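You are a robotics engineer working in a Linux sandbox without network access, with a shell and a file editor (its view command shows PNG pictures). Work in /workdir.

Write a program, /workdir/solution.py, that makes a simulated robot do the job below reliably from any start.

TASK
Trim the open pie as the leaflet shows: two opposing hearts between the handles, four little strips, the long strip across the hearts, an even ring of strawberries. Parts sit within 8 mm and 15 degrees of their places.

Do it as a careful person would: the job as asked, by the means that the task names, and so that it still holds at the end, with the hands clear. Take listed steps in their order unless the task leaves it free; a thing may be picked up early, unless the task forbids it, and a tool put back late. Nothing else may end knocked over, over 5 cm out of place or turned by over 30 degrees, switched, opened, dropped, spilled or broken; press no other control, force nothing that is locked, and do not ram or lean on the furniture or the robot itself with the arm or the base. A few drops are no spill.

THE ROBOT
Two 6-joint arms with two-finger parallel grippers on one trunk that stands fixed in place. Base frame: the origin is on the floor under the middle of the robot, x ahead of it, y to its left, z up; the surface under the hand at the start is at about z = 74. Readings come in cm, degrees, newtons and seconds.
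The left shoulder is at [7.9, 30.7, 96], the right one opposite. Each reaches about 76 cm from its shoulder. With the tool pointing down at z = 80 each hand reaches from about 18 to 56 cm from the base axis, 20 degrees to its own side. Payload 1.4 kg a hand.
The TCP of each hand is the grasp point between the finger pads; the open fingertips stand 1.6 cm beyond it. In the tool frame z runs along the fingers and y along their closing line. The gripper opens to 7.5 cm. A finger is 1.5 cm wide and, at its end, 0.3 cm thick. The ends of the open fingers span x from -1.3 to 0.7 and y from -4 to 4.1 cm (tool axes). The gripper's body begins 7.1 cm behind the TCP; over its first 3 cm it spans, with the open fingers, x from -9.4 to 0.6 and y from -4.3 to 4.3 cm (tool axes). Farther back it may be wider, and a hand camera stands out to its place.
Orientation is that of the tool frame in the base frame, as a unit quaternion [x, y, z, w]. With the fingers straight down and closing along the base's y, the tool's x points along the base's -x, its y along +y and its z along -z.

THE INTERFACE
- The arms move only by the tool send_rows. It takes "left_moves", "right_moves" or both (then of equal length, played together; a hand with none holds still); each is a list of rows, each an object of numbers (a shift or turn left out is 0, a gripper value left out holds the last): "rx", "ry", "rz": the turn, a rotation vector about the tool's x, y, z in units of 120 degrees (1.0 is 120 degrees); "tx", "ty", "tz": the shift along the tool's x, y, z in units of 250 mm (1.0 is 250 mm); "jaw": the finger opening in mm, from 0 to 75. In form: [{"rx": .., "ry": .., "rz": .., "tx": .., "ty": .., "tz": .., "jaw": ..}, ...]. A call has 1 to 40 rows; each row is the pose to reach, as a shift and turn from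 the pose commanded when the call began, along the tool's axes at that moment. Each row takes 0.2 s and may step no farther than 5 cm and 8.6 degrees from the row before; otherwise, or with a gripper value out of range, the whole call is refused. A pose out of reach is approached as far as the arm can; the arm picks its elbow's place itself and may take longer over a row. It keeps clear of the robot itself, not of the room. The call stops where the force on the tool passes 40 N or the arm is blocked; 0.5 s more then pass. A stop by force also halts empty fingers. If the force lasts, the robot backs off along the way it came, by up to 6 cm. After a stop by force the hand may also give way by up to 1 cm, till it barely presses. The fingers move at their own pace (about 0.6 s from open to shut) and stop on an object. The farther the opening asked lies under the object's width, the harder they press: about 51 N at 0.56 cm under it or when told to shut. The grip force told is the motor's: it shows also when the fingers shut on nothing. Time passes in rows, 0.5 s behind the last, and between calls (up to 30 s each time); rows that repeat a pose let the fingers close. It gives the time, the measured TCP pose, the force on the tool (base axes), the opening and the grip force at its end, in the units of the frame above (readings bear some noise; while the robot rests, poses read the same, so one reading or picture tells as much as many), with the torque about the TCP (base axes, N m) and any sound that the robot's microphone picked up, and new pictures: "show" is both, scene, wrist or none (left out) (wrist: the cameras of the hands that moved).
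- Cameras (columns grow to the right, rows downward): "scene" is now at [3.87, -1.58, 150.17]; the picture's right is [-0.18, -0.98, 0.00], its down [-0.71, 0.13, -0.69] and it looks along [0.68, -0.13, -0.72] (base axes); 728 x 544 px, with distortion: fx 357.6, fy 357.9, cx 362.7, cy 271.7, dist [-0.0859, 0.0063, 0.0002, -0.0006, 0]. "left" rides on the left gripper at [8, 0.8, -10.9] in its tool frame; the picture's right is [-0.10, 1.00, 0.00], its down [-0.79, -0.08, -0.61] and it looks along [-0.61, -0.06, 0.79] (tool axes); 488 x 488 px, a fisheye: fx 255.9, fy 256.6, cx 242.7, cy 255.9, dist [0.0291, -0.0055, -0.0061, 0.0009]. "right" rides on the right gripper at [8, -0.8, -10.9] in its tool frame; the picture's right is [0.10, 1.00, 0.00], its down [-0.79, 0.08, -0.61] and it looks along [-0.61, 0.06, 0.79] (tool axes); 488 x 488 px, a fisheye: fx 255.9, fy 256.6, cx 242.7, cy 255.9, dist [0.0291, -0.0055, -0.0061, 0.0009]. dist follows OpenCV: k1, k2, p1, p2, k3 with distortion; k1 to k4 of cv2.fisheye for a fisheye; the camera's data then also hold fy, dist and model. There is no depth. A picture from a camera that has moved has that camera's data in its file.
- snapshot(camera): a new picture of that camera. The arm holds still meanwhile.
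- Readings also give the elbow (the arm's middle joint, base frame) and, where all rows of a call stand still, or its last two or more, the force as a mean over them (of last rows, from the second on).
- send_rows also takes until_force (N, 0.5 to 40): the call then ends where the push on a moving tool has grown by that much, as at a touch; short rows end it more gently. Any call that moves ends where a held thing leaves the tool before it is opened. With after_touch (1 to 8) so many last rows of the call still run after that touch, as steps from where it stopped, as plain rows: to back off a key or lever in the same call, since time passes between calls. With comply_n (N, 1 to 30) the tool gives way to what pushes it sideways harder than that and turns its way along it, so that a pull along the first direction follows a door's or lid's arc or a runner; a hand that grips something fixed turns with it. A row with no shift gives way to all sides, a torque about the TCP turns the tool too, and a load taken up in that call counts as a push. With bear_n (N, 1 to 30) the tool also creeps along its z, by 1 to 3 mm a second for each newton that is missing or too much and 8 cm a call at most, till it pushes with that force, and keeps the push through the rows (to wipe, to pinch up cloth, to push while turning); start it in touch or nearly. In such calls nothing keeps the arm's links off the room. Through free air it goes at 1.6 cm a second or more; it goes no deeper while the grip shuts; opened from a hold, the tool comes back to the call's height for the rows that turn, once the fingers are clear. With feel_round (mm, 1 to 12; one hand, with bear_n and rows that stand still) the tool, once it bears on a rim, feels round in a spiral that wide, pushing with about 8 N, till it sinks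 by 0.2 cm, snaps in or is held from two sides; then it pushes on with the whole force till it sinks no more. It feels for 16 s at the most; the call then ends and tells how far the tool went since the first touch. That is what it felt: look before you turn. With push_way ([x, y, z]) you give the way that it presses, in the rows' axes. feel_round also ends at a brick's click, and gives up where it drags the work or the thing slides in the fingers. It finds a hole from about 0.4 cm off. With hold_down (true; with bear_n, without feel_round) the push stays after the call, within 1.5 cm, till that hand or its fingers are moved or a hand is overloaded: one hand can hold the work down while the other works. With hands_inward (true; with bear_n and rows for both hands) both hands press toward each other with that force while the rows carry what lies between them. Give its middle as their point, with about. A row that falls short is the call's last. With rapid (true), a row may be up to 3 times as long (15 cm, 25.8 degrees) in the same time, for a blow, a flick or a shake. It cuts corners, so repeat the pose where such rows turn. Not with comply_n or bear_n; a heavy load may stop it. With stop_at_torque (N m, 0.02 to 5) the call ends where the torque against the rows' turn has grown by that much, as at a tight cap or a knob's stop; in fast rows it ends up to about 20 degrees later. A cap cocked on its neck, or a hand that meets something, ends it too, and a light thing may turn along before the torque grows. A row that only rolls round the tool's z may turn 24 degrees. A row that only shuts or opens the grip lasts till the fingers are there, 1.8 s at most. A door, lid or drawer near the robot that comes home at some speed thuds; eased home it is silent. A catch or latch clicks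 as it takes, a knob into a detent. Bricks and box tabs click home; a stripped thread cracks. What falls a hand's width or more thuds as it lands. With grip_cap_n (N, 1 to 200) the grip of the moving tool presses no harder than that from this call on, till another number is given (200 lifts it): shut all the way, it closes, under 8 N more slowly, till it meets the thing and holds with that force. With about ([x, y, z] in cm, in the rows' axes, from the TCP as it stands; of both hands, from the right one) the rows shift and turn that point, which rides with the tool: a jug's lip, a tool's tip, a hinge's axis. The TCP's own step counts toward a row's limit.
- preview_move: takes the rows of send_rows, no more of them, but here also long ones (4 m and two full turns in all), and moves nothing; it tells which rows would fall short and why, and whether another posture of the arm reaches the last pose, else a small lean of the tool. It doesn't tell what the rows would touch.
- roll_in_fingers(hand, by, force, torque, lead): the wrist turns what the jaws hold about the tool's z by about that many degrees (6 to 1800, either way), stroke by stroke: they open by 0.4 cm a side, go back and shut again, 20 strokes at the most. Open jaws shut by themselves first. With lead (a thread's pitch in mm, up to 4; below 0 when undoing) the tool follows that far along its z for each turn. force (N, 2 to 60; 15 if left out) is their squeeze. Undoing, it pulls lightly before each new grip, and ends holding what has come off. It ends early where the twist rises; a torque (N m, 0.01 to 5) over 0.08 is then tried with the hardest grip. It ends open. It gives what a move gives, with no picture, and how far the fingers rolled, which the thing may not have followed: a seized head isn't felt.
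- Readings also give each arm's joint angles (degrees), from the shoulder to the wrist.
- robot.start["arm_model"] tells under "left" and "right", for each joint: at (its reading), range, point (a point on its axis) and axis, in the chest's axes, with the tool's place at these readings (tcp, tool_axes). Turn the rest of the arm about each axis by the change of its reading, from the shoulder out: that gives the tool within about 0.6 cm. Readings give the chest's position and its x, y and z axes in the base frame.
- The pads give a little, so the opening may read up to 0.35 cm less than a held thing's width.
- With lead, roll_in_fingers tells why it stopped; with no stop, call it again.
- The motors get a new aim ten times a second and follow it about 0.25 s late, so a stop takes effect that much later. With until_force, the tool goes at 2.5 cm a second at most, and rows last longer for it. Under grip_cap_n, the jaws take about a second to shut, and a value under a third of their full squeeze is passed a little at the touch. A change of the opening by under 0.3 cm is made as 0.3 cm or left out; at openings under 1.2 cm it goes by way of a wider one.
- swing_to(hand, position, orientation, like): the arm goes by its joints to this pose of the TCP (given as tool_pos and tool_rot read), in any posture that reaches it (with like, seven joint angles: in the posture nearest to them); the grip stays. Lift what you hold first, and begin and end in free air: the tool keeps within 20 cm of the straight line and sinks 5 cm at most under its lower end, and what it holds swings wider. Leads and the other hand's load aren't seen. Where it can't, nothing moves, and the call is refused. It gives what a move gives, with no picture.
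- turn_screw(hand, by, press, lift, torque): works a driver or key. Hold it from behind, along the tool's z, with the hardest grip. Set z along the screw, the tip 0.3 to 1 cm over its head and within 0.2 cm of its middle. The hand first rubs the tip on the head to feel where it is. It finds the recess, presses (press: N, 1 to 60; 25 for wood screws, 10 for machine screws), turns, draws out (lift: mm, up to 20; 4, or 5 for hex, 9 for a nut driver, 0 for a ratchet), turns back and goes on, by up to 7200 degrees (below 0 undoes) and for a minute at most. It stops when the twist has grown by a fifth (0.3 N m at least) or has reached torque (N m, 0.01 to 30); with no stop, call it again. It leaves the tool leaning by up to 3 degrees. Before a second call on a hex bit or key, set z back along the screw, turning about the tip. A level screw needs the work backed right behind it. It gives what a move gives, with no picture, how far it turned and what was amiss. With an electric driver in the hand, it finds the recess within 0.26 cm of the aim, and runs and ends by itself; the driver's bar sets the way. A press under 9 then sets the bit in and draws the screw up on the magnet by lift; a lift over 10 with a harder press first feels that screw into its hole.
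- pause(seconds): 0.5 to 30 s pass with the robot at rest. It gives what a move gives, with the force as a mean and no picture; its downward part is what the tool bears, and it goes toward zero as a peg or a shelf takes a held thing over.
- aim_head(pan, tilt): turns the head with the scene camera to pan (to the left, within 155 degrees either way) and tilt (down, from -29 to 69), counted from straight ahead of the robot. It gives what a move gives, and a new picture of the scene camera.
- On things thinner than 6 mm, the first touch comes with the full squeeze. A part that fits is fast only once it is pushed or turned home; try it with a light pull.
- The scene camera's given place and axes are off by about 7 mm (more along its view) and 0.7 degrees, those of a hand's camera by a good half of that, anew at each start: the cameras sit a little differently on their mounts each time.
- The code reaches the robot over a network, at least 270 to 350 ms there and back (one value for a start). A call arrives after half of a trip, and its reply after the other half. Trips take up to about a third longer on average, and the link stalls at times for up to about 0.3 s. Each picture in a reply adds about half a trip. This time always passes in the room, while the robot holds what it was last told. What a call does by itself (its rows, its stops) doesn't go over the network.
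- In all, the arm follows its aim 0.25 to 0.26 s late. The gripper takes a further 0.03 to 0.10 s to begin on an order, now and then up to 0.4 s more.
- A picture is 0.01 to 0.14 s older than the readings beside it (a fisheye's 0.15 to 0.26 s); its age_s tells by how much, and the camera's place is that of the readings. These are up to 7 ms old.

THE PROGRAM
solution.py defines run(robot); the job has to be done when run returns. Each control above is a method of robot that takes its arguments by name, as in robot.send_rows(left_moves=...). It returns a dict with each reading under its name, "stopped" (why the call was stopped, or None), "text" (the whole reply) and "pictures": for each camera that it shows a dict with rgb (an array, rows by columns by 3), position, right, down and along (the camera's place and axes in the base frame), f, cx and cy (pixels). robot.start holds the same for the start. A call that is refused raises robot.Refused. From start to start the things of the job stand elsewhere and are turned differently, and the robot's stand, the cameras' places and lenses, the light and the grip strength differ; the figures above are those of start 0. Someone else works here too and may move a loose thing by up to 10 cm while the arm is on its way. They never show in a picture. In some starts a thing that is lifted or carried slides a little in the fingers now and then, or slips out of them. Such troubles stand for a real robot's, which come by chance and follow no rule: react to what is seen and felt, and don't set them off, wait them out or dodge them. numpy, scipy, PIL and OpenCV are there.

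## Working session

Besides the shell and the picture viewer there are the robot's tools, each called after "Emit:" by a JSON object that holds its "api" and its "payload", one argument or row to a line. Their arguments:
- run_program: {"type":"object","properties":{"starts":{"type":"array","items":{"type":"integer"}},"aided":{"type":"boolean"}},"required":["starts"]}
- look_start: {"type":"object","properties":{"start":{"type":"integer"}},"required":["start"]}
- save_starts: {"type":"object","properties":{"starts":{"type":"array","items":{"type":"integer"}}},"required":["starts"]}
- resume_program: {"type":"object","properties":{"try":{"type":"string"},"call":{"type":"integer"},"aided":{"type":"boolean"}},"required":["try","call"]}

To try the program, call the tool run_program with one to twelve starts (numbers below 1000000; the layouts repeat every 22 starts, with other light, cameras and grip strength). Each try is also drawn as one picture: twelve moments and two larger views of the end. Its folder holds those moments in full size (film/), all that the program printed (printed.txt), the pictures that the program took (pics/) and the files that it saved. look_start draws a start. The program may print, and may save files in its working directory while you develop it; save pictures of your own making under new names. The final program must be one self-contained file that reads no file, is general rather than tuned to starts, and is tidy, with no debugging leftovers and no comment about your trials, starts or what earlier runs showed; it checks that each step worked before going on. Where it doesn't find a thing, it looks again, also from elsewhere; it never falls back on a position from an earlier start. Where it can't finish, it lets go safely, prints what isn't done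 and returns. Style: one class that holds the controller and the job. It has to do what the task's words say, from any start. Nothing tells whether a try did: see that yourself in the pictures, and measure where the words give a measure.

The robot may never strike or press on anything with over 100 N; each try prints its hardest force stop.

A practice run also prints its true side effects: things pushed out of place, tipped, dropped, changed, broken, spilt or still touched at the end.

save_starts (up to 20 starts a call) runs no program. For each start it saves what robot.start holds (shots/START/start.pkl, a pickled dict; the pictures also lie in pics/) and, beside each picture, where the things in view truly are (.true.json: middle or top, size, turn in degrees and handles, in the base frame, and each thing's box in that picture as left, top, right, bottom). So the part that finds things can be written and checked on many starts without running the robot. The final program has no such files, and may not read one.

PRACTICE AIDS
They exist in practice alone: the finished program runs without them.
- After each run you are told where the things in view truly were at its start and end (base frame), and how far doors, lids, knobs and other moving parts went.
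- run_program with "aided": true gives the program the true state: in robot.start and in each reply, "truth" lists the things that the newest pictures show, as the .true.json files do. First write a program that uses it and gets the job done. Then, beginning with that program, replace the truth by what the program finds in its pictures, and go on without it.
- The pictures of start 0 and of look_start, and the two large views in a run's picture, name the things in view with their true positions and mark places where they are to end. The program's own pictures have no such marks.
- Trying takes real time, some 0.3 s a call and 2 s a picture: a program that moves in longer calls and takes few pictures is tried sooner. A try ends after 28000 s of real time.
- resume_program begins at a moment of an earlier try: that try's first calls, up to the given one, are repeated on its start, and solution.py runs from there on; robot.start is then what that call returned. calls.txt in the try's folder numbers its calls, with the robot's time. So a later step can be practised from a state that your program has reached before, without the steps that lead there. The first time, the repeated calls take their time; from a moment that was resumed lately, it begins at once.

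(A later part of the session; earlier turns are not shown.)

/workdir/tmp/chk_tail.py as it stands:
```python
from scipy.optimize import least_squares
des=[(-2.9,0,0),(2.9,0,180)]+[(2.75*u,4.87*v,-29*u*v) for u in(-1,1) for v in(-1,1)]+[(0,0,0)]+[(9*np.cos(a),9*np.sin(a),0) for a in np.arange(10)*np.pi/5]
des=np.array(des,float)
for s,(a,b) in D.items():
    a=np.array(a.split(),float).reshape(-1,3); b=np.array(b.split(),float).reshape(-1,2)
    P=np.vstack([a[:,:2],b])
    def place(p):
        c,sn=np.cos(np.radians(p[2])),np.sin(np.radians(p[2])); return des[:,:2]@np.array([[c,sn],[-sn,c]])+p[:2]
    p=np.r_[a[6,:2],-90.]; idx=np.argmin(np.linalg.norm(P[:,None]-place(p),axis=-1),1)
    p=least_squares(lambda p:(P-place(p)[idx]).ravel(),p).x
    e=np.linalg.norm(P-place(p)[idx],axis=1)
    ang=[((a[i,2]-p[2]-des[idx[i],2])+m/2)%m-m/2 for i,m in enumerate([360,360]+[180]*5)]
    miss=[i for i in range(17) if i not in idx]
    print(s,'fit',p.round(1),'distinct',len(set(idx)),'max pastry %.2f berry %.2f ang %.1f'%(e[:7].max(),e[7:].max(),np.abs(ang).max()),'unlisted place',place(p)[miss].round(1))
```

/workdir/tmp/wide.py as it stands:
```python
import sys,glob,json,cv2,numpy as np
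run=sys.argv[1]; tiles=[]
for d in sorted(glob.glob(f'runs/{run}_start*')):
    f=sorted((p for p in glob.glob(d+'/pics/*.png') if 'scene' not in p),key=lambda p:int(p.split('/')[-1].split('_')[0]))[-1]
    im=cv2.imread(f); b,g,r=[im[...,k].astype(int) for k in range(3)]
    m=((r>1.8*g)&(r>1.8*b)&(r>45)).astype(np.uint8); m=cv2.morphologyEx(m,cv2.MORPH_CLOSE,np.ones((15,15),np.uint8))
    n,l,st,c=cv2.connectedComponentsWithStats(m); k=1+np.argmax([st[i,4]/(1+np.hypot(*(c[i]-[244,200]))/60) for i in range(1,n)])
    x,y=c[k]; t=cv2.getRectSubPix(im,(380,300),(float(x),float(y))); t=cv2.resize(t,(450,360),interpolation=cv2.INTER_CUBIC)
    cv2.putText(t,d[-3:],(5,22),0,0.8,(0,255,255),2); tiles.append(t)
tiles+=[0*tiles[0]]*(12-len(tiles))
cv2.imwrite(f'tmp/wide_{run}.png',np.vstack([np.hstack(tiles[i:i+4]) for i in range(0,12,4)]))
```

View /workdir/tmp/wide_070.png

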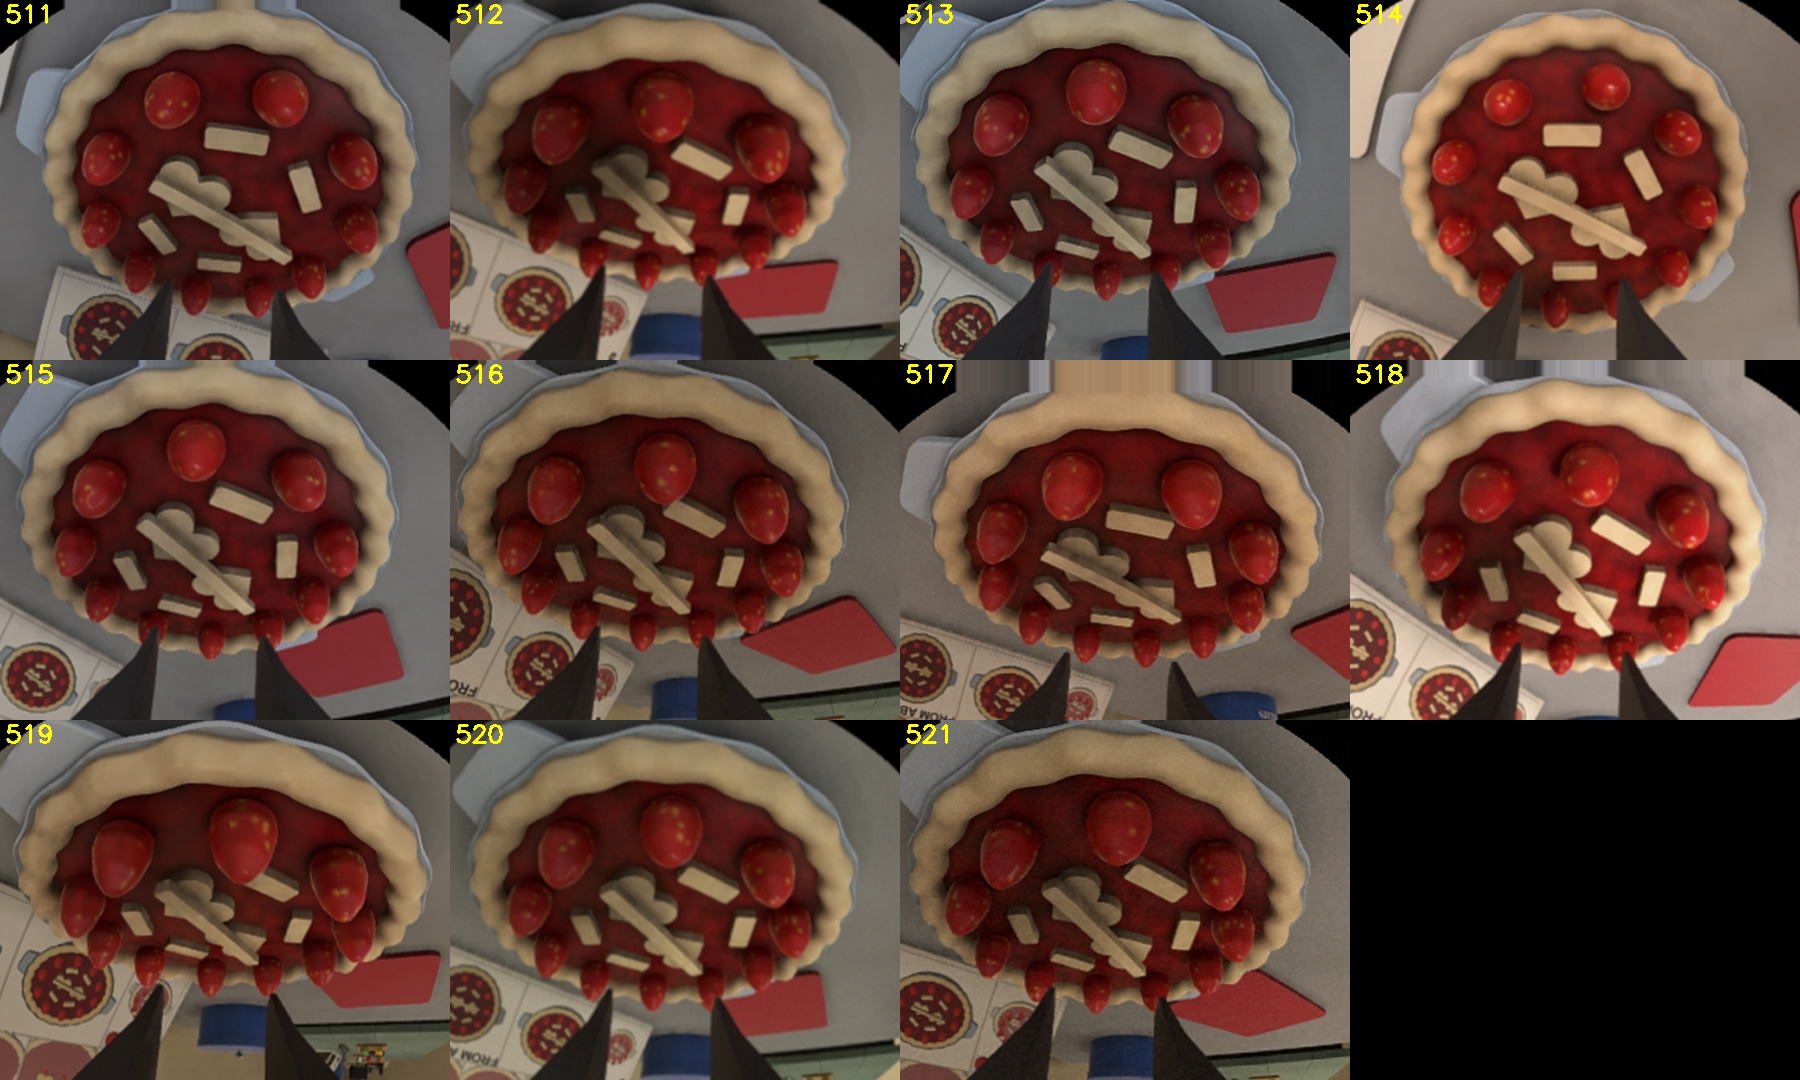

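Emit:
{"api": "run_program", "payload": {
  "starts": [522,523,524,525,526,527,528,529,530,531,532]
}}

```text
start 522: the program ran to its end; ended at 1580 s after 616 calls; force stops 0; side effects: none; picture: runs/071_start522/film.png
truly, at the start (base frame, cm): thick pastry heart middle [50.8, 25.1, 75.2], turned -91.0 degrees; thick pastry heart middle [53.0, 14.7, 75.2], turned -17.0 degrees; little pastry strip middle [42.0, 26.5, 75.2], turned 3.0 degrees; little pastry strip middle [42.5, 21.8, 75.2], turned 11.0 degrees; little pastry strip middle [43.1, 17.1, 75.2], turned 3.0 degrees; little pastry strip middle [43.7, 12.5, 75.2], turned 11.0 degrees; long pastry strip middle [47.9, 8.0, 75.2], turned 9.0 degrees; hulled strawberry middle [74.7, -52.1, 75.2], turned 109.0 degrees; hulled strawberry middle [75.4, -44.2, 75.2], turned 135.0 degrees; hulled strawberry middle [35.3, -27.3, 75.7], turned 89.0 degrees; hulled strawberry middle [65.6, -49.9, 76.5], turned 128.0 degrees; hulled strawberry middle [51.0, -52.9, 75.9], turned -112.0 degrees; hulled strawberry middle [71.8, -33.0, 75.2], turned 169.0 degrees; hulled strawberry middle [35.7, -53.6, 75.7], turned -28.0 degrees; hulled strawberry middle [69.4, -57.3, 76.5], turned -18.0 degrees; hulled strawberry middle [62.5, -44.0, 76.5], turned -104.0 degrees
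truly, at the end (base frame, cm): thick pastry heart middle [59.8, -17.9, 78.7], turned 91.0 degrees; thick pastry heart middle [59.7, -12.1, 78.7], turned -89.0 degrees; little pastry strip middle [54.7, -12.2, 78.7], turned 63.0 degrees; little pastry strip middle [55.0, -17.6, 78.7], turned -59.0 degrees; little pastry strip middle [64.3, -12.1, 78.7], turned -59.0 degrees; little pastry strip middle [64.6, -17.6, 78.7], turned -117.0 degrees; long pastry strip middle [59.7, -14.8, 79.5], turned 92.0 degrees; hulled strawberry middle [51.2, -17.9, 80.0], turned 150.0 degrees; hulled strawberry middle [50.9, -12.3, 80.0], turned 107.0 degrees; hulled strawberry middle [68.3, -11.8, 80.0], turned 121.0 degrees; hulled strawberry middle [59.9, -23.7, 80.0], turned -157.0 degrees; hulled strawberry middle [54.7, -22.2, 80.0], turned -68.0 degrees; hulled strawberry middle [54.3, -7.9, 80.0], turned -152.0 degrees; hulled strawberry middle [65.2, -21.9, 80.0], turned -71.0 degrees; hulled strawberry middle [59.5, -6.0, 80.0], turned 75.0 degrees; hulled strawberry middle [64.8, -7.5, 80.0], turned -87.0 degrees
Trouble: a berry is not where it was
Trouble: a berry is not where it was
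The pie is trimmed.

start 523: the program ran to its end; ended at 1131 s after 424 calls; force stops 0; side effects: none; picture: runs/071_start523/film.png
truly, at the start (base frame, cm): thick pastry heart middle [55.3, 34.9, 75.2], turned 143.0 degrees; thick pastry heart middle [57.4, 26.3, 75.2], turned 176.0 degrees; little pastry strip middle [47.5, 33.9, 75.2], turned -155.0 degrees; little pastry strip middle [46.4, 30.5, 75.2], turned 8.0 degrees; little pastry strip middle [46.7, 25.8, 75.2], turned 0.0 degrees; little pastry strip middle [48.5, 21.9, 75.2], turned -115.0 degrees; long pastry strip middle [50.9, 16.3, 75.2], turned 6.0 degrees; hulled strawberry middle [38.2, -19.0, 75.7], turned -159.0 degrees; hulled strawberry middle [30.3, -30.1, 75.7], turned -128.0 degrees; hulled strawberry middle [47.6, -51.4, 76.5], turned -130.0 degrees; hulled strawberry middle [50.1, -39.3, 76.5], turned -128.0 degrees; hulled strawberry middle [64.3, -51.6, 76.5], turned -133.0 degrees; hulled strawberry middle [58.4, -43.2, 76.5], turned -22.0 degrees; hulled strawberry middle [74.5, -25.7, 75.7], turned -83.0 degrees; hulled strawberry middle [69.4, -28.5, 75.7], turned 162.0 degrees; hulled strawberry middle [71.8, -40.1, 75.7], turned 165.0 degrees
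truly, at the end (base frame, cm): thick pastry heart middle [59.2, -1.9, 78.7], turned -89.0 degrees; thick pastry heart middle [59.5, -8.0, 78.7], turned 91.0 degrees; little pastry strip middle [54.4, -2.3, 78.7], turned -117.0 degrees; little pastry strip middle [54.5, -7.8, 78.7], turned -59.0 degrees; little pastry strip middle [63.9, -2.0, 78.7], turned -60.0 degrees; little pastry strip middle [64.3, -7.7, 78.7], turned -116.0 degrees; long pastry strip middle [59.2, -4.9, 79.5], turned -89.0 degrees; hulled strawberry middle [68.1, -7.6, 80.0], turned 173.0 degrees; hulled strawberry middle [64.7, -12.0, 80.0], turned 158.0 degrees; hulled strawberry middle [59.5, 4.2, 80.0], turned -85.0 degrees; hulled strawberry middle [64.6, 2.4, 80.0], turned -95.0 degrees; hulled strawberry middle [54.1, -12.5, 80.0], turned -86.0 degrees; hulled strawberry middle [59.6, -14.0, 80.0], turned 54.0 degrees; hulled strawberry middle [50.6, -2.3, 80.0], turned -114.0 degrees; hulled strawberry middle [54.0, 2.1, 80.0], turned 133.0 degrees; hulled strawberry middle [51.1, -8.2, 80.0], turned 151.0 degrees
Trouble: a heart is not where it was
The pie is trimmed.

start 524: the program ran to its end; ended at 1194 s after 461 calls; force stops 0; side effects: none; picture: runs/071_start524/film.png
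truly, at the start (base frame, cm): thick pastry heart middle [60.9, 38.2, 75.2], turned -124.0 degrees; thick pastry heart middle [61.7, 29.2, 75.2], turned -87.0 degrees; little pastry strip middle [54.0, 40.7, 75.2], turned -9.0 degrees; little pastry strip middle [53.6, 36.1, 75.2], turned -1.0 degrees; little pastry strip middle [53.2, 31.4, 75.2], turned -9.0 degrees; little pastry strip middle [52.8, 26.7, 75.2], turned -1.0 degrees; long pastry strip middle [55.9, 21.4, 75.2], turned -3.0 degrees; hulled strawberry middle [44.1, -13.9, 75.7], turned -17.0 degrees; hulled strawberry middle [56.0, -17.4, 75.2], turned -2.0 degrees; hulled strawberry middle [37.7, -26.5, 75.7], turned -166.0 degrees; hulled strawberry middle [50.2, -29.6, 76.5], turned -16.0 degrees; hulled strawberry middle [70.8, -33.0, 75.7], turned -177.0 degrees; hulled strawberry middle [44.0, -40.3, 75.7], turned -33.0 degrees; hulled strawberry middle [63.1, -44.0, 76.5], turned -82.0 degrees; hulled strawberry middle [61.2, -21.6, 76.5], turned 11.0 degrees; hulled strawberry middle [56.7, -50.3, 75.7], turned -22.0 degrees
truly, at the end (base frame, cm): thick pastry heart middle [59.6, -3.1, 78.7], turned 90.0 degrees; thick pastry heart middle [59.8, 2.7, 78.7], turned -88.0 degrees; little pastry strip middle [54.8, -2.9, 78.7], turned -61.0 degrees; little pastry strip middle [54.6, 2.7, 78.7], turned -119.0 degrees; little pastry strip middle [64.4, -2.8, 78.7], turned -119.0 degrees; little pastry strip middle [64.2, 2.8, 78.7], turned 118.0 degrees; long pastry strip middle [59.5, -0.1, 79.5], turned -90.0 degrees; hulled strawberry middle [64.9, -7.4, 80.0], turned -105.0 degrees; hulled strawberry middle [51.0, 2.7, 80.0], turned -44.0 degrees; hulled strawberry middle [59.8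, -9.0, 80.0], turned 104.0 degrees; hulled strawberry middle [68.2, 2.9, 80.0], turned 29.0 degrees; hulled strawberry middle [65.0, 6.9, 80.0], turned -147.0 degrees; hulled strawberry middle [54.1, -7.2, 80.0], turned 86.0 degrees; hulled strawberry middle [59.7, 8.9, 80.0], turned -22.0 degrees; hulled strawberry middle [68.0, -3.0, 80.0], turned 41.0 degrees; hulled strawberry middle [54.4, 7.2, 80.0], turned 38.0 degrees
The pie is trimmed.

start 525: the program ran to its end; ended at 1066 s after 397 calls; force stops 0; side effects: none; picture: runs/071_start525/film.png
truly, at the start (base frame, cm): thick pastry heart middle [53.3, 34.7, 75.2], turned -111.0 degrees; thick pastry heart middle [49.7, 25.4, 75.2], turned -21.0 degrees; little pastry strip middle [43.8, 38.5, 75.2], turned -16.0 degrees; little pastry strip middle [44.4, 34.5, 75.2], turned -9.0 degrees; little pastry strip middle [43.4, 29.9, 75.2], turned -17.0 degrees; little pastry strip middle [42.3, 25.3, 75.2], turned -9.0 degrees; long pastry strip middle [44.8, 19.6, 75.2], turned -11.0 degrees; hulled strawberry middle [29.4, -37.4, 75.7], turned -123.0 degrees; hulled strawberry middle [66.3, -49.7, 75.7], turned 67.0 degrees; hulled strawberry middle [50.1, -28.2, 76.5], turned -158.0 degrees; hulled strawberry middle [43.7, -40.7, 75.2], turned 116.0 degrees; hulled strawberry middle [29.0, -29.6, 75.7], turned -88.0 degrees; hulled strawberry middle [63.1, -26.7, 76.5], turned 32.0 degrees; hulled strawberry middle [64.0, -42.2, 76.5], turned 80.0 degrees; hulled strawberry middle [69.2, -33.6, 75.7], turned 119.0 degrees; hulled strawberry middle [74.9, -28.4, 75.7], turned 40.0 degrees
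truly, at the end (base frame, cm): thick pastry heart middle [59.9, -8.2, 78.7], turned 89.0 degrees; thick pastry heart middle [60.1, -2.4, 78.7], turned -91.0 degrees; little pastry strip middle [55.1, -7.8, 78.7], turned 118.0 degrees; little pastry strip middle [55.5, -2.4, 78.7], turned -120.0 degrees; little pastry strip middle [64.8, -8.1, 78.7], turned -120.0 degrees; little pastry strip middle [64.9, -2.8, 78.7], turned -62.0 degrees; long pastry strip middle [59.9, -5.4, 79.5], turned -91.0 degrees; hulled strawberry middle [60.0, -14.2, 80.0], turned -168.0 degrees; hulled strawberry middle [54.8, -12.2, 80.0], turned 141.0 degrees; hulled strawberry middle [68.5, -2.6, 80.0], turned -145.0 degrees; hulled strawberry middle [51.8, -2.3, 80.0], turned -48.0 degrees; hulled strawberry middle [65.2, -12.5, 80.0], turned -164.0 degrees; hulled strawberry middle [68.4, -8.2, 80.0], turned 75.0 degrees; hulled strawberry middle [65.6, 1.9, 80.0], turned 94.0 degrees; hulled strawberry middle [54.7, 2.3, 80.0], turned -152.0 degrees; hulled strawberry middle [51.6, -7.9, 80.0], turned 55.0 degrees
The pie is trimmed.

start 526: the program ran to its end; ended at 1433 s after 532 calls; force stops 0; side effects: none; picture: runs/071_start526/film.png
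truly, at the start (base frame, cm): thick pastry heart middle [51.3, 22.6, 75.2], turned -104.0 degrees; thick pastry heart middle [50.4, 14.3, 75.2], turned -88.0 degrees; little pastry strip middle [42.9, 26.0, 75.2], turned -10.0 degrees; little pastry strip middle [42.5, 21.3, 75.2], turned -2.0 degrees; little pastry strip middle [42.0, 16.6, 75.2], turned -10.0 degrees; little pastry strip middle [41.5, 12.0, 75.2], turned -2.0 degrees; long pastry strip middle [44.6, 6.6, 75.2], turned -4.0 degrees; hulled strawberry middle [33.5, -41.7, 75.7], turned 134.0 degrees; hulled strawberry middle [35.0, -21.2, 75.7], turned -32.0 degrees; hulled strawberry middle [56.2, -50.8, 76.5], turned -22.0 degrees; hulled strawberry middle [52.2, -62.7, 75.7], turned 69.0 degrees; hulled strawberry middle [44.5, -30.9, 75.7], turned 107.0 degrees; hulled strawberry middle [71.3, -36.0, 75.7], turned 88.0 degrees; hulled strawberry middle [42.6, -47.3, 75.7], turned 138.0 degrees; hulled strawberry middle [60.2, -61.8, 75.2], turned -170.0 degrees; hulled strawberry middle [43.8, -54.7, 75.2], turned 99.0 degrees
truly, at the end (base frame, cm): thick pastry heart middle [59.5, -18.0, 78.7], turned 92.0 degrees; thick pastry heart middle [59.5, -12.4, 78.7], turned -87.0 degrees; little pastry strip middle [54.7, -12.6, 78.7], turned -119.0 degrees; little pastry strip middle [54.8, -18.0, 78.7], turned -60.0 degrees; little pastry strip middle [64.3, -12.3, 78.7], turned -60.0 degrees; little pastry strip middle [64.5, -17.7, 78.7], turned -118.0 degrees; long pastry strip middle [59.6, -15.0, 79.5], turned 88.0 degrees; hulled strawberry middle [68.0, -11.9, 80.0], turned -134.0 degrees; hulled strawberry middle [65.0, -22.3, 80.0], turned -75.0 degrees; hulled strawberry middle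 [59.8, -24.0, 80.0], turned 70.0 degrees; hulled strawberry middle [59.3, -6.2, 80.0], turned 40.0 degrees; hulled strawberry middle [68.2, -17.7, 80.0], turned 92.0 degrees; hulled strawberry middle [54.5, -22.4, 80.0], turned 149.0 degrees; hulled strawberry middle [64.6, -7.5, 80.0], turned -102.0 degrees; hulled strawberry middle [51.1, -18.2, 80.0], turned -166.0 degrees; hulled strawberry middle [54.2, -7.9, 80.0], turned -29.0 degrees
Trouble: stopped in row 6 (right hand): the arm was blocked (hand on something outside); the commanded pose is now the measured one
Trouble: a heart is not where it was
The pie is trimmed.

start 527: the program ran to its end; ended at 1123 s after 434 calls; force stops 0; side effects: none; picture: runs/071_start527/film.png
truly, at the start (base frame, cm): thick pastry heart middle [52.3, 35.3, 75.2], turned -77.0 degrees; thick pastry heart middle [58.2, 26.1, 75.2], turned 48.0 degrees; little pastry strip middle [43.3, 34.6, 75.2], turned 17.0 degrees; little pastry strip middle [45.0, 30.2, 75.2], turned 25.0 degrees; little pastry strip middle [46.7, 25.8, 75.2], turned 17.0 degrees; little pastry strip middle [48.4, 21.4, 75.2], turned 25.0 degrees; long pastry strip middle [53.5, 18.0, 75.2], turned 23.0 degrees; hulled strawberry middle [59.9, -58.0, 75.7], turned 63.0 degrees; hulled strawberry middle [43.0, -26.2, 75.7], turned -52.0 degrees; hulled strawberry middle [72.8, -27.4, 75.7], turned -90.0 degrees; hulled strawberry middle [67.9, -31.9, 75.7], turned -176.0 degrees; hulled strawberry middle [61.9, -41.6, 76.5], turned -154.0 degrees; hulled strawberry middle [42.3, -20.7, 75.7], turned -59.0 degrees; hulled strawberry middle [40.7, -32.0, 75.7], turned -134.0 degrees; hulled strawberry middle [55.1,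 -40.2, 76.5], turned 64.0 degrees; hulled strawberry middle [60.2, -47.9, 76.5], turned -58.0 degrees
truly, at the end (base frame, cm): thick pastry heart middle [59.8, -2.6, 78.7], turned -90.0 degrees; thick pastry heart middle [59.6, -8.5, 78.7], turned 90.0 degrees; little pastry strip middle [54.8, -8.3, 78.7], turned -61.0 degrees; little pastry strip middle [54.8, -2.7, 78.7], turned 62.0 degrees; little pastry strip middle [64.3, -8.2, 78.7], turned 61.0 degrees; little pastry strip middle [64.5, -2.8, 78.7], turned -61.0 degrees; long pastry strip middle [59.7, -5.5, 79.5], turned -90.0 degrees; hulled strawberry middle [51.5, -2.7, 80.0], turned 92.0 degrees; hulled strawberry middle [68.2, -2.7, 80.0], turned -98.0 degrees; hulled strawberry middle [51.5, -8.3, 80.0], turned -91.0 degrees; hulled strawberry middle [54.7, -12.6, 80.0], turned -146.0 degrees; hulled strawberry middle [59.7, -14.4, 80.0], turned -79.0 degrees; hulled strawberry middle [65.1, -12.8, 80.0], turned 165.0 degrees; hulled strawberry middle [68.3, -8.4, 80.0], turned -180.0 degrees; hulled strawberry middle [65.2, 1.6, 80.0], turned 61.0 degrees; hulled strawberry middle [54.5, 1.8, 80.0], turned -89.0 degrees
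The pie is trimmed.

start 528: the program ran to its end; ended at 1182 s after 458 calls; force stops 0; side effects: none; picture: runs/071_start528/film.png
truly, at the start (base frame, cm): thick pastry heart middle [54.6, 26.0, 75.2], turned 99.0 degrees; thick pastry heart middle [51.4, 17.1, 75.2], turned -90.0 degrees; little pastry strip middle [44.4, 29.2, 75.2], turned -12.0 degrees; little pastry strip middle [43.7, 24.5, 75.2], turned -4.0 degrees; little pastry strip middle [42.0, 20.9, 75.2], turned -34.0 degrees; little pastry strip middle [42.4, 15.2, 75.2], turned -4.0 degrees; long pastry strip middle [45.2, 9.7, 75.2], turned -6.0 degrees; hulled strawberry middle [68.6, -54.0, 75.7], turned 51.0 degrees; hulled strawberry middle [37.2, -33.3, 75.7], turned -60.0 degrees; hulled strawberry middle [72.6, -48.3, 75.7], turned 127.0 degrees; hulled strawberry middle [49.0, -51.1, 76.5], turned 86.0 degrees; hulled strawberry middle [28.8, -32.9, 75.7], turned -19.0 degrees; hulled strawberry middle [48.7, -64.0, 75.7], turned 172.0 degrees; hulled strawberry middle [54.9, -43.3, 76.5], turned 178.0 degrees; hulled strawberry middle [71.7, -61.1, 75.7], turned 73.0 degrees; hulled strawberry middle [35.6, -21.1, 75.7], turned -87.0 degrees
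truly, at the end (base frame, cm): thick pastry heart middle [59.7, -18.3, 78.7], turned 90.0 degrees; thick pastry heart middle [59.9, -12.7, 78.7], turned -89.0 degrees; little pastry strip middle [54.7, -18.1, 78.7], turned -62.0 degrees; little pastry strip middle [54.8, -12.7, 78.7], turned 60.0 degrees; little pastry strip middle [64.5, -18.1, 78.7], turned -120.0 degrees; little pastry strip middle [64.6, -12.7, 78.7], turned -62.0 degrees; long pastry strip middle [59.6, -15.4, 79.5], turned 89.0 degrees; hulled strawberry middle [54.1, -22.3, 80.0], turned 125.0 degrees; hulled strawberry middle [65.0, -8.0, 80.0], turned 134.0 degrees; hulled strawberry middle [51.1, -11.9, 80.0], turned -144.0 degrees; hulled strawberry middle [64.7, -22.5, 80.0], turned -64.0 degrees; hulled strawberry middle [68.2, -18.3, 80.0], turned -34.0 degrees; hulled strawberry middle [59.4, -24.2, 80.0], turned -84.0 degrees; hulled strawberry middle [59.8, -6.3, 80.0], turned -168.0 degrees; hulled strawberry middle [51.1, -17.7, 80.0], turned -137.0 degrees; hulled strawberry middle [68.5, -12.6, 80.0], turned -90.0 degrees
Trouble: stopped in row 7 (right hand): the arm was blocked (hand on something outside); the commanded pose is now the measured one
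Trouble: a berry slipped out of the fingers
The pie is trimmed.

start 529: the program ran to its end; ended at 1257 s after 492 calls; force stops 0; side effects: none; picture: runs/071_start529/film.png
truly, at the start (base frame, cm): thick pastry heart middle [54.3, 27.8, 75.2], turned -75.0 degrees; thick pastry heart middle [55.4, 21.5, 75.2], turned -158.0 degrees; little pastry strip middle [45.0, 24.9, 75.2], turned -137.0 degrees; little pastry strip middle [47.2, 22.3, 75.2], turned 27.0 degrees; little pastry strip middle [49.1, 18.0, 75.2], turned 19.0 degrees; little pastry strip middle [49.8, 13.9, 75.2], turned -122.0 degrees; long pastry strip middle [56.3, 10.5, 75.2], turned 25.0 degrees; hulled strawberry middle [48.8, -30.0, 75.2], turned 46.0 degrees; hulled strawberry middle [68.8, -54.7, 75.7], turned 19.0 degrees; hulled strawberry middle [36.8, -33.7, 75.7], turned -103.0 degrees; hulled strawberry middle [73.7, -33.9, 75.7], turned -175.0 degrees; hulled strawberry middle [42.0, -33.0, 75.7], turned -153.0 degrees; hulled strawberry middle [37.5, -26.4, 75.7], turned -39.0 degrees; hulled strawberry middle [51.6, -44.1, 76.5], turned 76.0 degrees; hulled strawberry middle [38.9, -47.5, 75.7], turned 132.0 degrees; hulled strawberry middle [69.2, -35.5, 75.2], turned -89.0 degrees
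truly, at the end (base frame, cm): thick pastry heart middle [59.7, -12.0, 78.7], turned -87.0 degrees; thick pastry heart middle [60.2, -17.9, 78.7], turned 92.0 degrees; little pastry strip middle [55.0, -12.1, 78.7], turned -117.0 degrees; little pastry strip middle [54.9, -17.8, 78.7], turned -60.0 degrees; little pastry strip middle [64.5, -12.1, 78.7], turned -60.0 degrees; little pastry strip middle [64.8, -17.6, 78.7], turned -118.0 degrees; long pastry strip middle [59.7, -14.8, 79.5], turned -89.0 degrees; hulled strawberry middle [50.9, -12.2, 80.0], turned -73.0 degrees; hulled strawberry middle [54.5, -7.8, 80.0], turned 4.0 degrees; hulled strawberry middle [68.4, -17.3, 80.0], turned -118.0 degrees; hulled strawberry middle [54.8, -22.0, 80.0], turned -147.0 degrees; hulled strawberry middle [65.4, -22.1, 80.0], turned 147.0 degrees; hulled strawberry middle [64.9, -7.2, 80.0], turned 50.0 degrees; hulled strawberry middle [59.4, -5.8, 80.0], turned -179.0 degrees; hulled strawberry middle [59.9, -23.9, 80.0], turned -49.0 degrees; hulled strawberry middle [51.4, -17.7, 80.0], turned 151.0 degrees
The pie is trimmed.

start 530: the program ran to its end; ended at 1171 s after 442 calls; force stops 0; side effects: none; picture: runs/071_start530/film.png
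truly, at the start (base frame, cm): thick pastry heart middle [54.9, 43.0, 75.2], turned -112.0 degrees; thick pastry heart middle [51.2, 35.6, 75.2], turned -98.0 degrees; little pastry strip middle [46.0, 48.5, 75.2], turned -20.0 degrees; little pastry strip middle [44.7, 44.0, 75.2], turned -12.0 degrees; little pastry strip middle [43.4, 39.4, 75.2], turned -20.0 degrees; little pastry strip middle [42.0, 34.9, 75.2], turned -12.0 degrees; long pastry strip middle [44.1, 29.1, 75.2], turned -14.0 degrees; hulled strawberry middle [70.2, -23.6, 75.7], turned 51.0 degrees; hulled strawberry middle [58.3, -16.9, 76.5], turned -105.0 degrees; hulled strawberry middle [44.3, -8.1, 75.7], turned 87.0 degrees; hulled strawberry middle [39.7, -28.5, 75.7], turned 177.0 degrees; hulled strawberry middle [72.0, -18.4, 75.7], turned -178.0 degrees; hulled strawberry middle [57.5, -47.7, 75.7], turned 7.0 degrees; hulled strawberry middle [43.3, -38.9, 75.7], turned -131.0 degrees; hulled strawberry middle [33.4, -22.1, 75.7], turned 68.0 degrees; hulled strawberry middle [50.3, -17.1, 76.5], turned 162.0 degrees
truly, at the end (base frame, cm): thick pastry heart middle [59.9, 8.1, 78.7], turned -89.0 degrees; thick pastry heart middle [59.9, 2.3, 78.7], turned 90.0 degrees; little pastry strip middle [55.0, 7.9, 78.7], turned -119.0 degrees; little pastry strip middle [55.1, 2.5, 78.7], turned -61.0 degrees; little pastry strip middle [64.7, 8.1, 78.7], turned -61.0 degrees; little pastry strip middle [64.8, 2.5, 78.7], turned -119.0 degrees; long pastry strip middle [59.9, 5.3, 79.5], turned -90.0 degrees; hulled strawberry middle [51.4, 2.5, 80.0], turned 51.0 degrees; hulled strawberry middle [68.5, 2.8, 80.0], turned -105.0 degrees; hulled strawberry middle [65.2, -1.9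, 80.0], turned 42.0 degrees; hulled strawberry middle [59.9, -3.6, 80.0], turned -123.0 degrees; hulled strawberry middle [51.6, 8.0, 80.0], turned 135.0 degrees; hulled strawberry middle [54.9, 12.6, 80.0], turned 81.0 degrees; hulled strawberry middle [54.8, -1.8, 80.0], turned -87.0 degrees; hulled strawberry middle [68.6, 7.7, 80.0], turned 84.0 degrees; hulled strawberry middle [64.9, 12.5, 80.0], turned 177.0 degrees
The pie is trimmed.

start 531: the program ran to its end; ended at 1098 s after 396 calls; force stops 0; side effects: none; picture: runs/071_start531/film.png
truly, at the start (base frame, cm): thick pastry heart middle [57.8, 35.4, 75.2], turned -117.0 degrees; thick pastry heart middle [55.0, 27.5, 75.2], turned -101.0 degrees; little pastry strip middle [50.5, 40.6, 75.2], turned -23.0 degrees; little pastry strip middle [48.9, 36.2, 75.2], turned -15.0 degrees; little pastry strip middle [47.4, 31.7, 75.2], turned -23.0 degrees; little pastry strip middle [45.8, 27.3, 75.2], turned -15.0 degrees; long pastry strip middle [45.5, 20.7, 75.2], turned 133.0 degrees; hulled strawberry middle [52.1, -44.5, 76.5], turned -139.0 degrees; hulled strawberry middle [71.8, -39.6, 75.7], turned 129.0 degrees; hulled strawberry middle [64.5, -40.4, 76.5], turned -166.0 degrees; hulled strawberry middle [72.3, -29.7, 75.7], turned -141.0 degrees; hulled strawberry middle [28.1, -29.7, 75.7], turned -14.0 degrees; hulled strawberry middle [49.7, -51.3, 75.7], turned -38.0 degrees; hulled strawberry middle [38.8, -46.8, 75.7], turned -65.0 degrees; hulled strawberry middle [61.2, -33.6, 76.5], turned -80.0 degrees; hulled strawberry middle [35.5, -38.4, 75.7], turned -142.0 degrees
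truly, at the end (base frame, cm): thick pastry heart middle [60.0, -8.3, 78.7], turned 91.0 degrees; thick pastry heart middle [59.8, -2.3, 78.7], turned -90.0 degrees; little pastry strip middle [55.1, -7.9, 78.7], turned -62.0 degrees; little pastry strip middle [55.1, -2.6, 78.7], turned -119.0 degrees; little pastry strip middle [64.7, -8.0, 78.7], turned -120.0 degrees; little pastry strip middle [64.8, -2.6, 78.7], turned -61.0 degrees; long pastry strip middle [59.9, -5.2, 79.5], turned 91.0 degrees; hulled strawberry middle [68.7, -7.8, 80.0], turned -80.0 degrees; hulled strawberry middle [51.6, -2.5, 80.0], turned 128.0 degrees; hulled strawberry middle [65.3, 2.0, 80.0], turned -137.0 degrees; hulled strawberry middle [51.3, -8.1, 80.0], turned -96.0 degrees; hulled strawberry middle [59.9, -14.2, 80.0], turned -105.0 degrees; hulled strawberry middle [54.7, 2.0, 80.0], turned 22.0 degrees; hulled strawberry middle [60.1, 3.7, 80.0], turned -22.0 degrees; hulled strawberry middle [68.6, -2.5, 80.0], turned -65.0 degrees; hulled strawberry middle [65.3, -12.5, 80.0], turned 157.0 degrees
The pie is trimmed.

start 532: the program ran to its end; ended at 1195 s after 432 calls; force stops 0; side effects: none; picture: runs/071_start532/film.png
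truly, at the start (base frame, cm): thick pastry heart middle [63.2, 25.5, 75.2], turned -111.0 degrees; thick pastry heart middle [62.4, 15.6, 75.2], turned 71.0 degrees; little pastry strip middle [55.3, 29.9, 75.2], turned -17.0 degrees; little pastry strip middle [54.3, 25.3, 75.2], turned -9.0 degrees; little pastry strip middle [53.2, 20.7, 75.2], turned -17.0 degrees; little pastry strip middle [52.2, 16.1, 75.2], turned -9.0 degrees; long pastry strip middle [54.6, 10.5, 75.2], turned -11.0 degrees; hulled strawberry middle [51.2, -57.4, 76.5], turned 70.0 degrees; hulled strawberry middle [71.4, -38.2, 75.7], turned -154.0 degrees; hulled strawberry middle [43.8, -51.9, 75.2], turned -111.0 degrees; hulled strawberry middle [38.5, -65.3, 75.7], turned -141.0 degrees; hulled strawberry middle [58.8, -49.2, 76.5], turned -29.0 degrees; hulled strawberry middle [76.6, -40.5, 75.7], turned 167.0 degrees; hulled strawberry middle [43.9, -19.8, 75.7], turned 120.0 degrees; hulled strawberry middle [64.0, -64.2, 75.7], turned -142.0 degrees; hulled strawberry middle [36.9, -46.4, 75.7], turned 12.0 degrees
truly, at the end (base frame, cm): thick pastry heart middle [59.7, -12.2, 78.7], turned -86.0 degrees; thick pastry heart middle [59.7, -17.9, 78.7], turned 90.0 degrees; little pastry strip middle [54.7, -12.2, 78.7], turned -118.0 degrees; little pastry strip middle [54.9, -17.7, 78.7], turned -61.0 degrees; little pastry strip middle [64.4, -17.7, 78.7], turned -119.0 degrees; little pastry strip middle [64.5, -12.5, 78.7], turned -61.0 degrees; long pastry strip middle [59.6, -15.0, 79.5], turned -89.0 degrees; hulled strawberry middle [59.4, -6.0, 80.0], turned -140.0 degrees; hulled strawberry middle [54.0, -7.9, 80.0], turned -171.0 degrees; hulled strawberry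 middle [51.1, -12.3, 80.0], turned -152.0 degrees; hulled strawberry middle [65.0, -22.4, 80.0], turned 173.0 degrees; hulled strawberry middle [59.8, -23.9, 80.0], turned 45.0 degrees; hulled strawberry middle [51.1, -17.6, 80.0], turned 167.0 degrees; hulled strawberry middle [68.3, -12.2, 80.0], turned 120.0 degrees; hulled strawberry middle [54.3, -22.2, 80.0], turned -50.0 degrees; hulled strawberry middle [64.7, -7.5, 80.0], turned 133.0 degrees
The pie is trimmed.
```

```bash
cd /workdir && python - <<'E'
D='''import numpy as np
D={
522:("59.8 -17.9 91 59.7 -12.1 -89 54.7 -12.2 63 55.0 -17.6 -59 64.3 -12.1 -59 64.6 -17.6 -117 59.7 -14.8 92","51.2 -17.9 50.9 -12.3 68.3 -11.8 59.9 -23.7 54.7 -22.2 54.3 -7.9 65.2 -21.9 59.5 -6.0 64.8 -7.5"),
523:("59.2 -1.9 -89 59.5 -8.0 91 54.4 -2.3 -117 54.5 -7.8 -59 63.9 -2.0 -60 64.3 -7.7 -116 59.2 -4.9 -89","68.1 -7.6 64.7 -12.0 59.5 4.2 64.6 2.4 54.1 -12.5 59.6 -14.0 50.6 -2.3 54.0 2.1 51.1 -8.2"),
524:("59.6 -3.1 90 59.8 2.7 -88 54.8 -2.9 -61 54.6 2.7 -119 64.4 -2.8 -119 64.2 2.8 118 59.5 -0.1 -90","64.9 -7.4 51.0 2.7 59.8 -9.0 68.2 2.9 65.0 6.9 54.1 -7.2 59.7 8.9 68.0 -3.0 54.4 7.2"),
525:("59.9 -8.2 89 60.1 -2.4 -91 55.1 -7.8 118 55.5 -2.4 -120 64.8 -8.1 -120 64.9 -2.8 -62 59.9 -5.4 -91","60.0 -14.2 54.8 -12.2 68.5 -2.6 51.8 -2.3 65.2 -12.5 68.4 -8.2 65.6 1.9 54.7 2.3 51.6 -7.9"),
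526:("59.5 -18.0 92 59.5 -12.4 -87 54.7 -12.6 -119 54.8 -18.0 -60 64.3 -12.3 -60 64.5 -17.7 -118 59.6 -15.0 88","68.0 -11.9 65.0 -22.3 59.8 -24.0 59.3 -6.2 68.2 -17.7 54.5 -22.4 64.6 -7.5 51.1 -18.2 54.2 -7.9"),
527:("59.8 -2.6 -90 59.6 -8.5 90 54.8 -8.3 -61 54.8 -2.7 62 64.3 -8.2 61 64.5 -2.8 -61 59.7 -5.5 -90","51.5 -2.7 68.2 -2.7 51.5 -8.3 54.7 -12.6 59.7 -14.4 65.1 -12.8 68.3 -8.4 65.2 1.6 54.5 1.8"),
528:("59.7 -18.3 90 59.9 -12.7 -89 54.7 -18.1 -62 54.8 -12.7 60 64.5 -18.1 -120 64.6 -12.7 -62 59.6 -15.4 89","54.1 -22.3 65.0 -8.0 51.1 -11.9 64.7 -22.5 68.2 -18.3 59.4 -24.2 59.8 -6.3 51.1 -17.7 68.5 -12.6"),
529:("59.7 -12.0 -87 60.2 -17.9 92 55.0 -12.1 -117 54.9 -17.8 -60 64.5 -12.1 -60 64.8 -17.6 -118 59.7 -14.8 -89","50.9 -12.2 54.5 -7.8 68.4 -17.3 54.8 -22.0 65.4 -22.1 64.9 -7.2 59.4 -5.8 59.9 -23.9 51.4 -17.7"),
530:("59.9 8.1 -89 59.9 2.3 90 55.0 7.9 -119 55.1 2.5 -61 64.7 8.1 -61 64.8 2.5 -119 59.9 5.3 -90","51.4 2.5 68.5 2.8 65.2 -1.9 59.9 -3.6 51.6 8.0 54.9 12.6 54.8 -1.8 68.6 7.7 64.9 12.5"),
531:("60.0 -8.3 91 59.8 -2.3 -90 55.1 -7.9 -62 55.1 -2.6 -119 64.7 -8.0 -120 64.8 -2.6 -61 59.9 -5.2 91","68.7 -7.8 51.6 -2.5 65.3 2.0 51.3 -8.1 59.9 -14.2 54.7 2.0 60.1 3.7 68.6 -2.5 65.3 -12.5"),
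532:("59.7 -12.2 -86 59.7 -17.9 90 54.7 -12.2 -118 54.9 -17.7 -61 64.4 -17.7 -119 64.5 -12.5 -61 59.6 -15.0 -89","59.4 -6.0 54.0 -7.9 51.1 -12.3 65.0 -22.4 59.8 -23.9 51.1 -17.6 68.3 -12.2 54.3 -22.2 64.7 -7.5"),
}
'''
open('tmp/chk071.py','w').write(D+open('tmp/chk_tail.py').read())
E
python tmp/chk071.py; python tmp/wide.py 071; ls runs/071_start526 runs/071_start526/film; head -5 runs/071_start526/calls.txt | cut -c1-250; md5sum solution.py tmp/final_070.py
```

```text
522 fit [ 59.7 -14.9 -88.5] distinct 16 max pastry 0.22 berry 0.18 ang 0.5 unlisted place [[ 68.3 -17.4]]
523 fit [ 59.4  -5.  -88.8] distinct 16 max pastry 0.30 berry 0.37 ang 1.8 unlisted place [[67.9 -2. ]]
524 fit [ 59.6  -0.1 -90.2] distinct 16 max pastry 0.31 berry 0.29 ang 2.2 unlisted place [[51.  -2.8]]
525 fit [ 60.1  -5.2 -91.2] distinct 16 max pastry 0.25 berry 0.27 ang 0.2 unlisted place [[60.2  3.8]]
526 fit [ 59.6 -15.1 -88.4] distinct 16 max pastry 0.20 berry 0.18 ang 3.6 unlisted place [[ 50.9 -12.6]]
527 fit [ 59.8  -5.5 -90.2] distinct 16 max pastry 0.33 berry 0.31 ang 1.2 unlisted place [[59.8  3.5]]
528 fit [ 59.7 -15.3 -91.4] distinct 16 max pastry 0.36 berry 0.39 ang 2.4 unlisted place [[54.6 -7.9]]
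529 fit [ 59.8 -14.8 -88.5] distinct 16 max pastry 0.36 berry 0.29 ang 1.5 unlisted place [[ 68.3 -11.8]]
530 fit [ 59.9   5.3 -90. ] distinct 16 max pastry 0.15 berry 0.38 ang 1.0 unlisted place [[59.9 14.3]]
531 fit [ 60.   -5.3 -90. ] distinct 16 max pastry 0.18 berry 0.29 ang 1.0 unlisted place [[ 54.7 -12.5]]
532 fit [ 59.6 -15.  -89.5] distinct 16 max pastry 0.30 berry 0.30 ang 3.5 unlisted place [[ 68.2 -17.7]]
runs/071_start526:
calls.txt
film
film.png
pics
printed.txt
solution.py

runs/071_start526/film:
00_0s.png
01_54s.png
02_100s.png
03_140s.png
04_228s.png
05_346s.png
06_537s.png
07_701s.png
08_865s.png
09_1013s.png
10_1253s.png
11_1433s.png
1 1.4 s swing_to
2 2.8 s swing_to
3 4.1 s aim_head
4 15.0 s send_rows
5 20.3 s send_rows
d1db3b30da51c8f843812747667ec17e  solution.py
d1db3b30da51c8f843812747667ec17e  tmp/final_070.py
```

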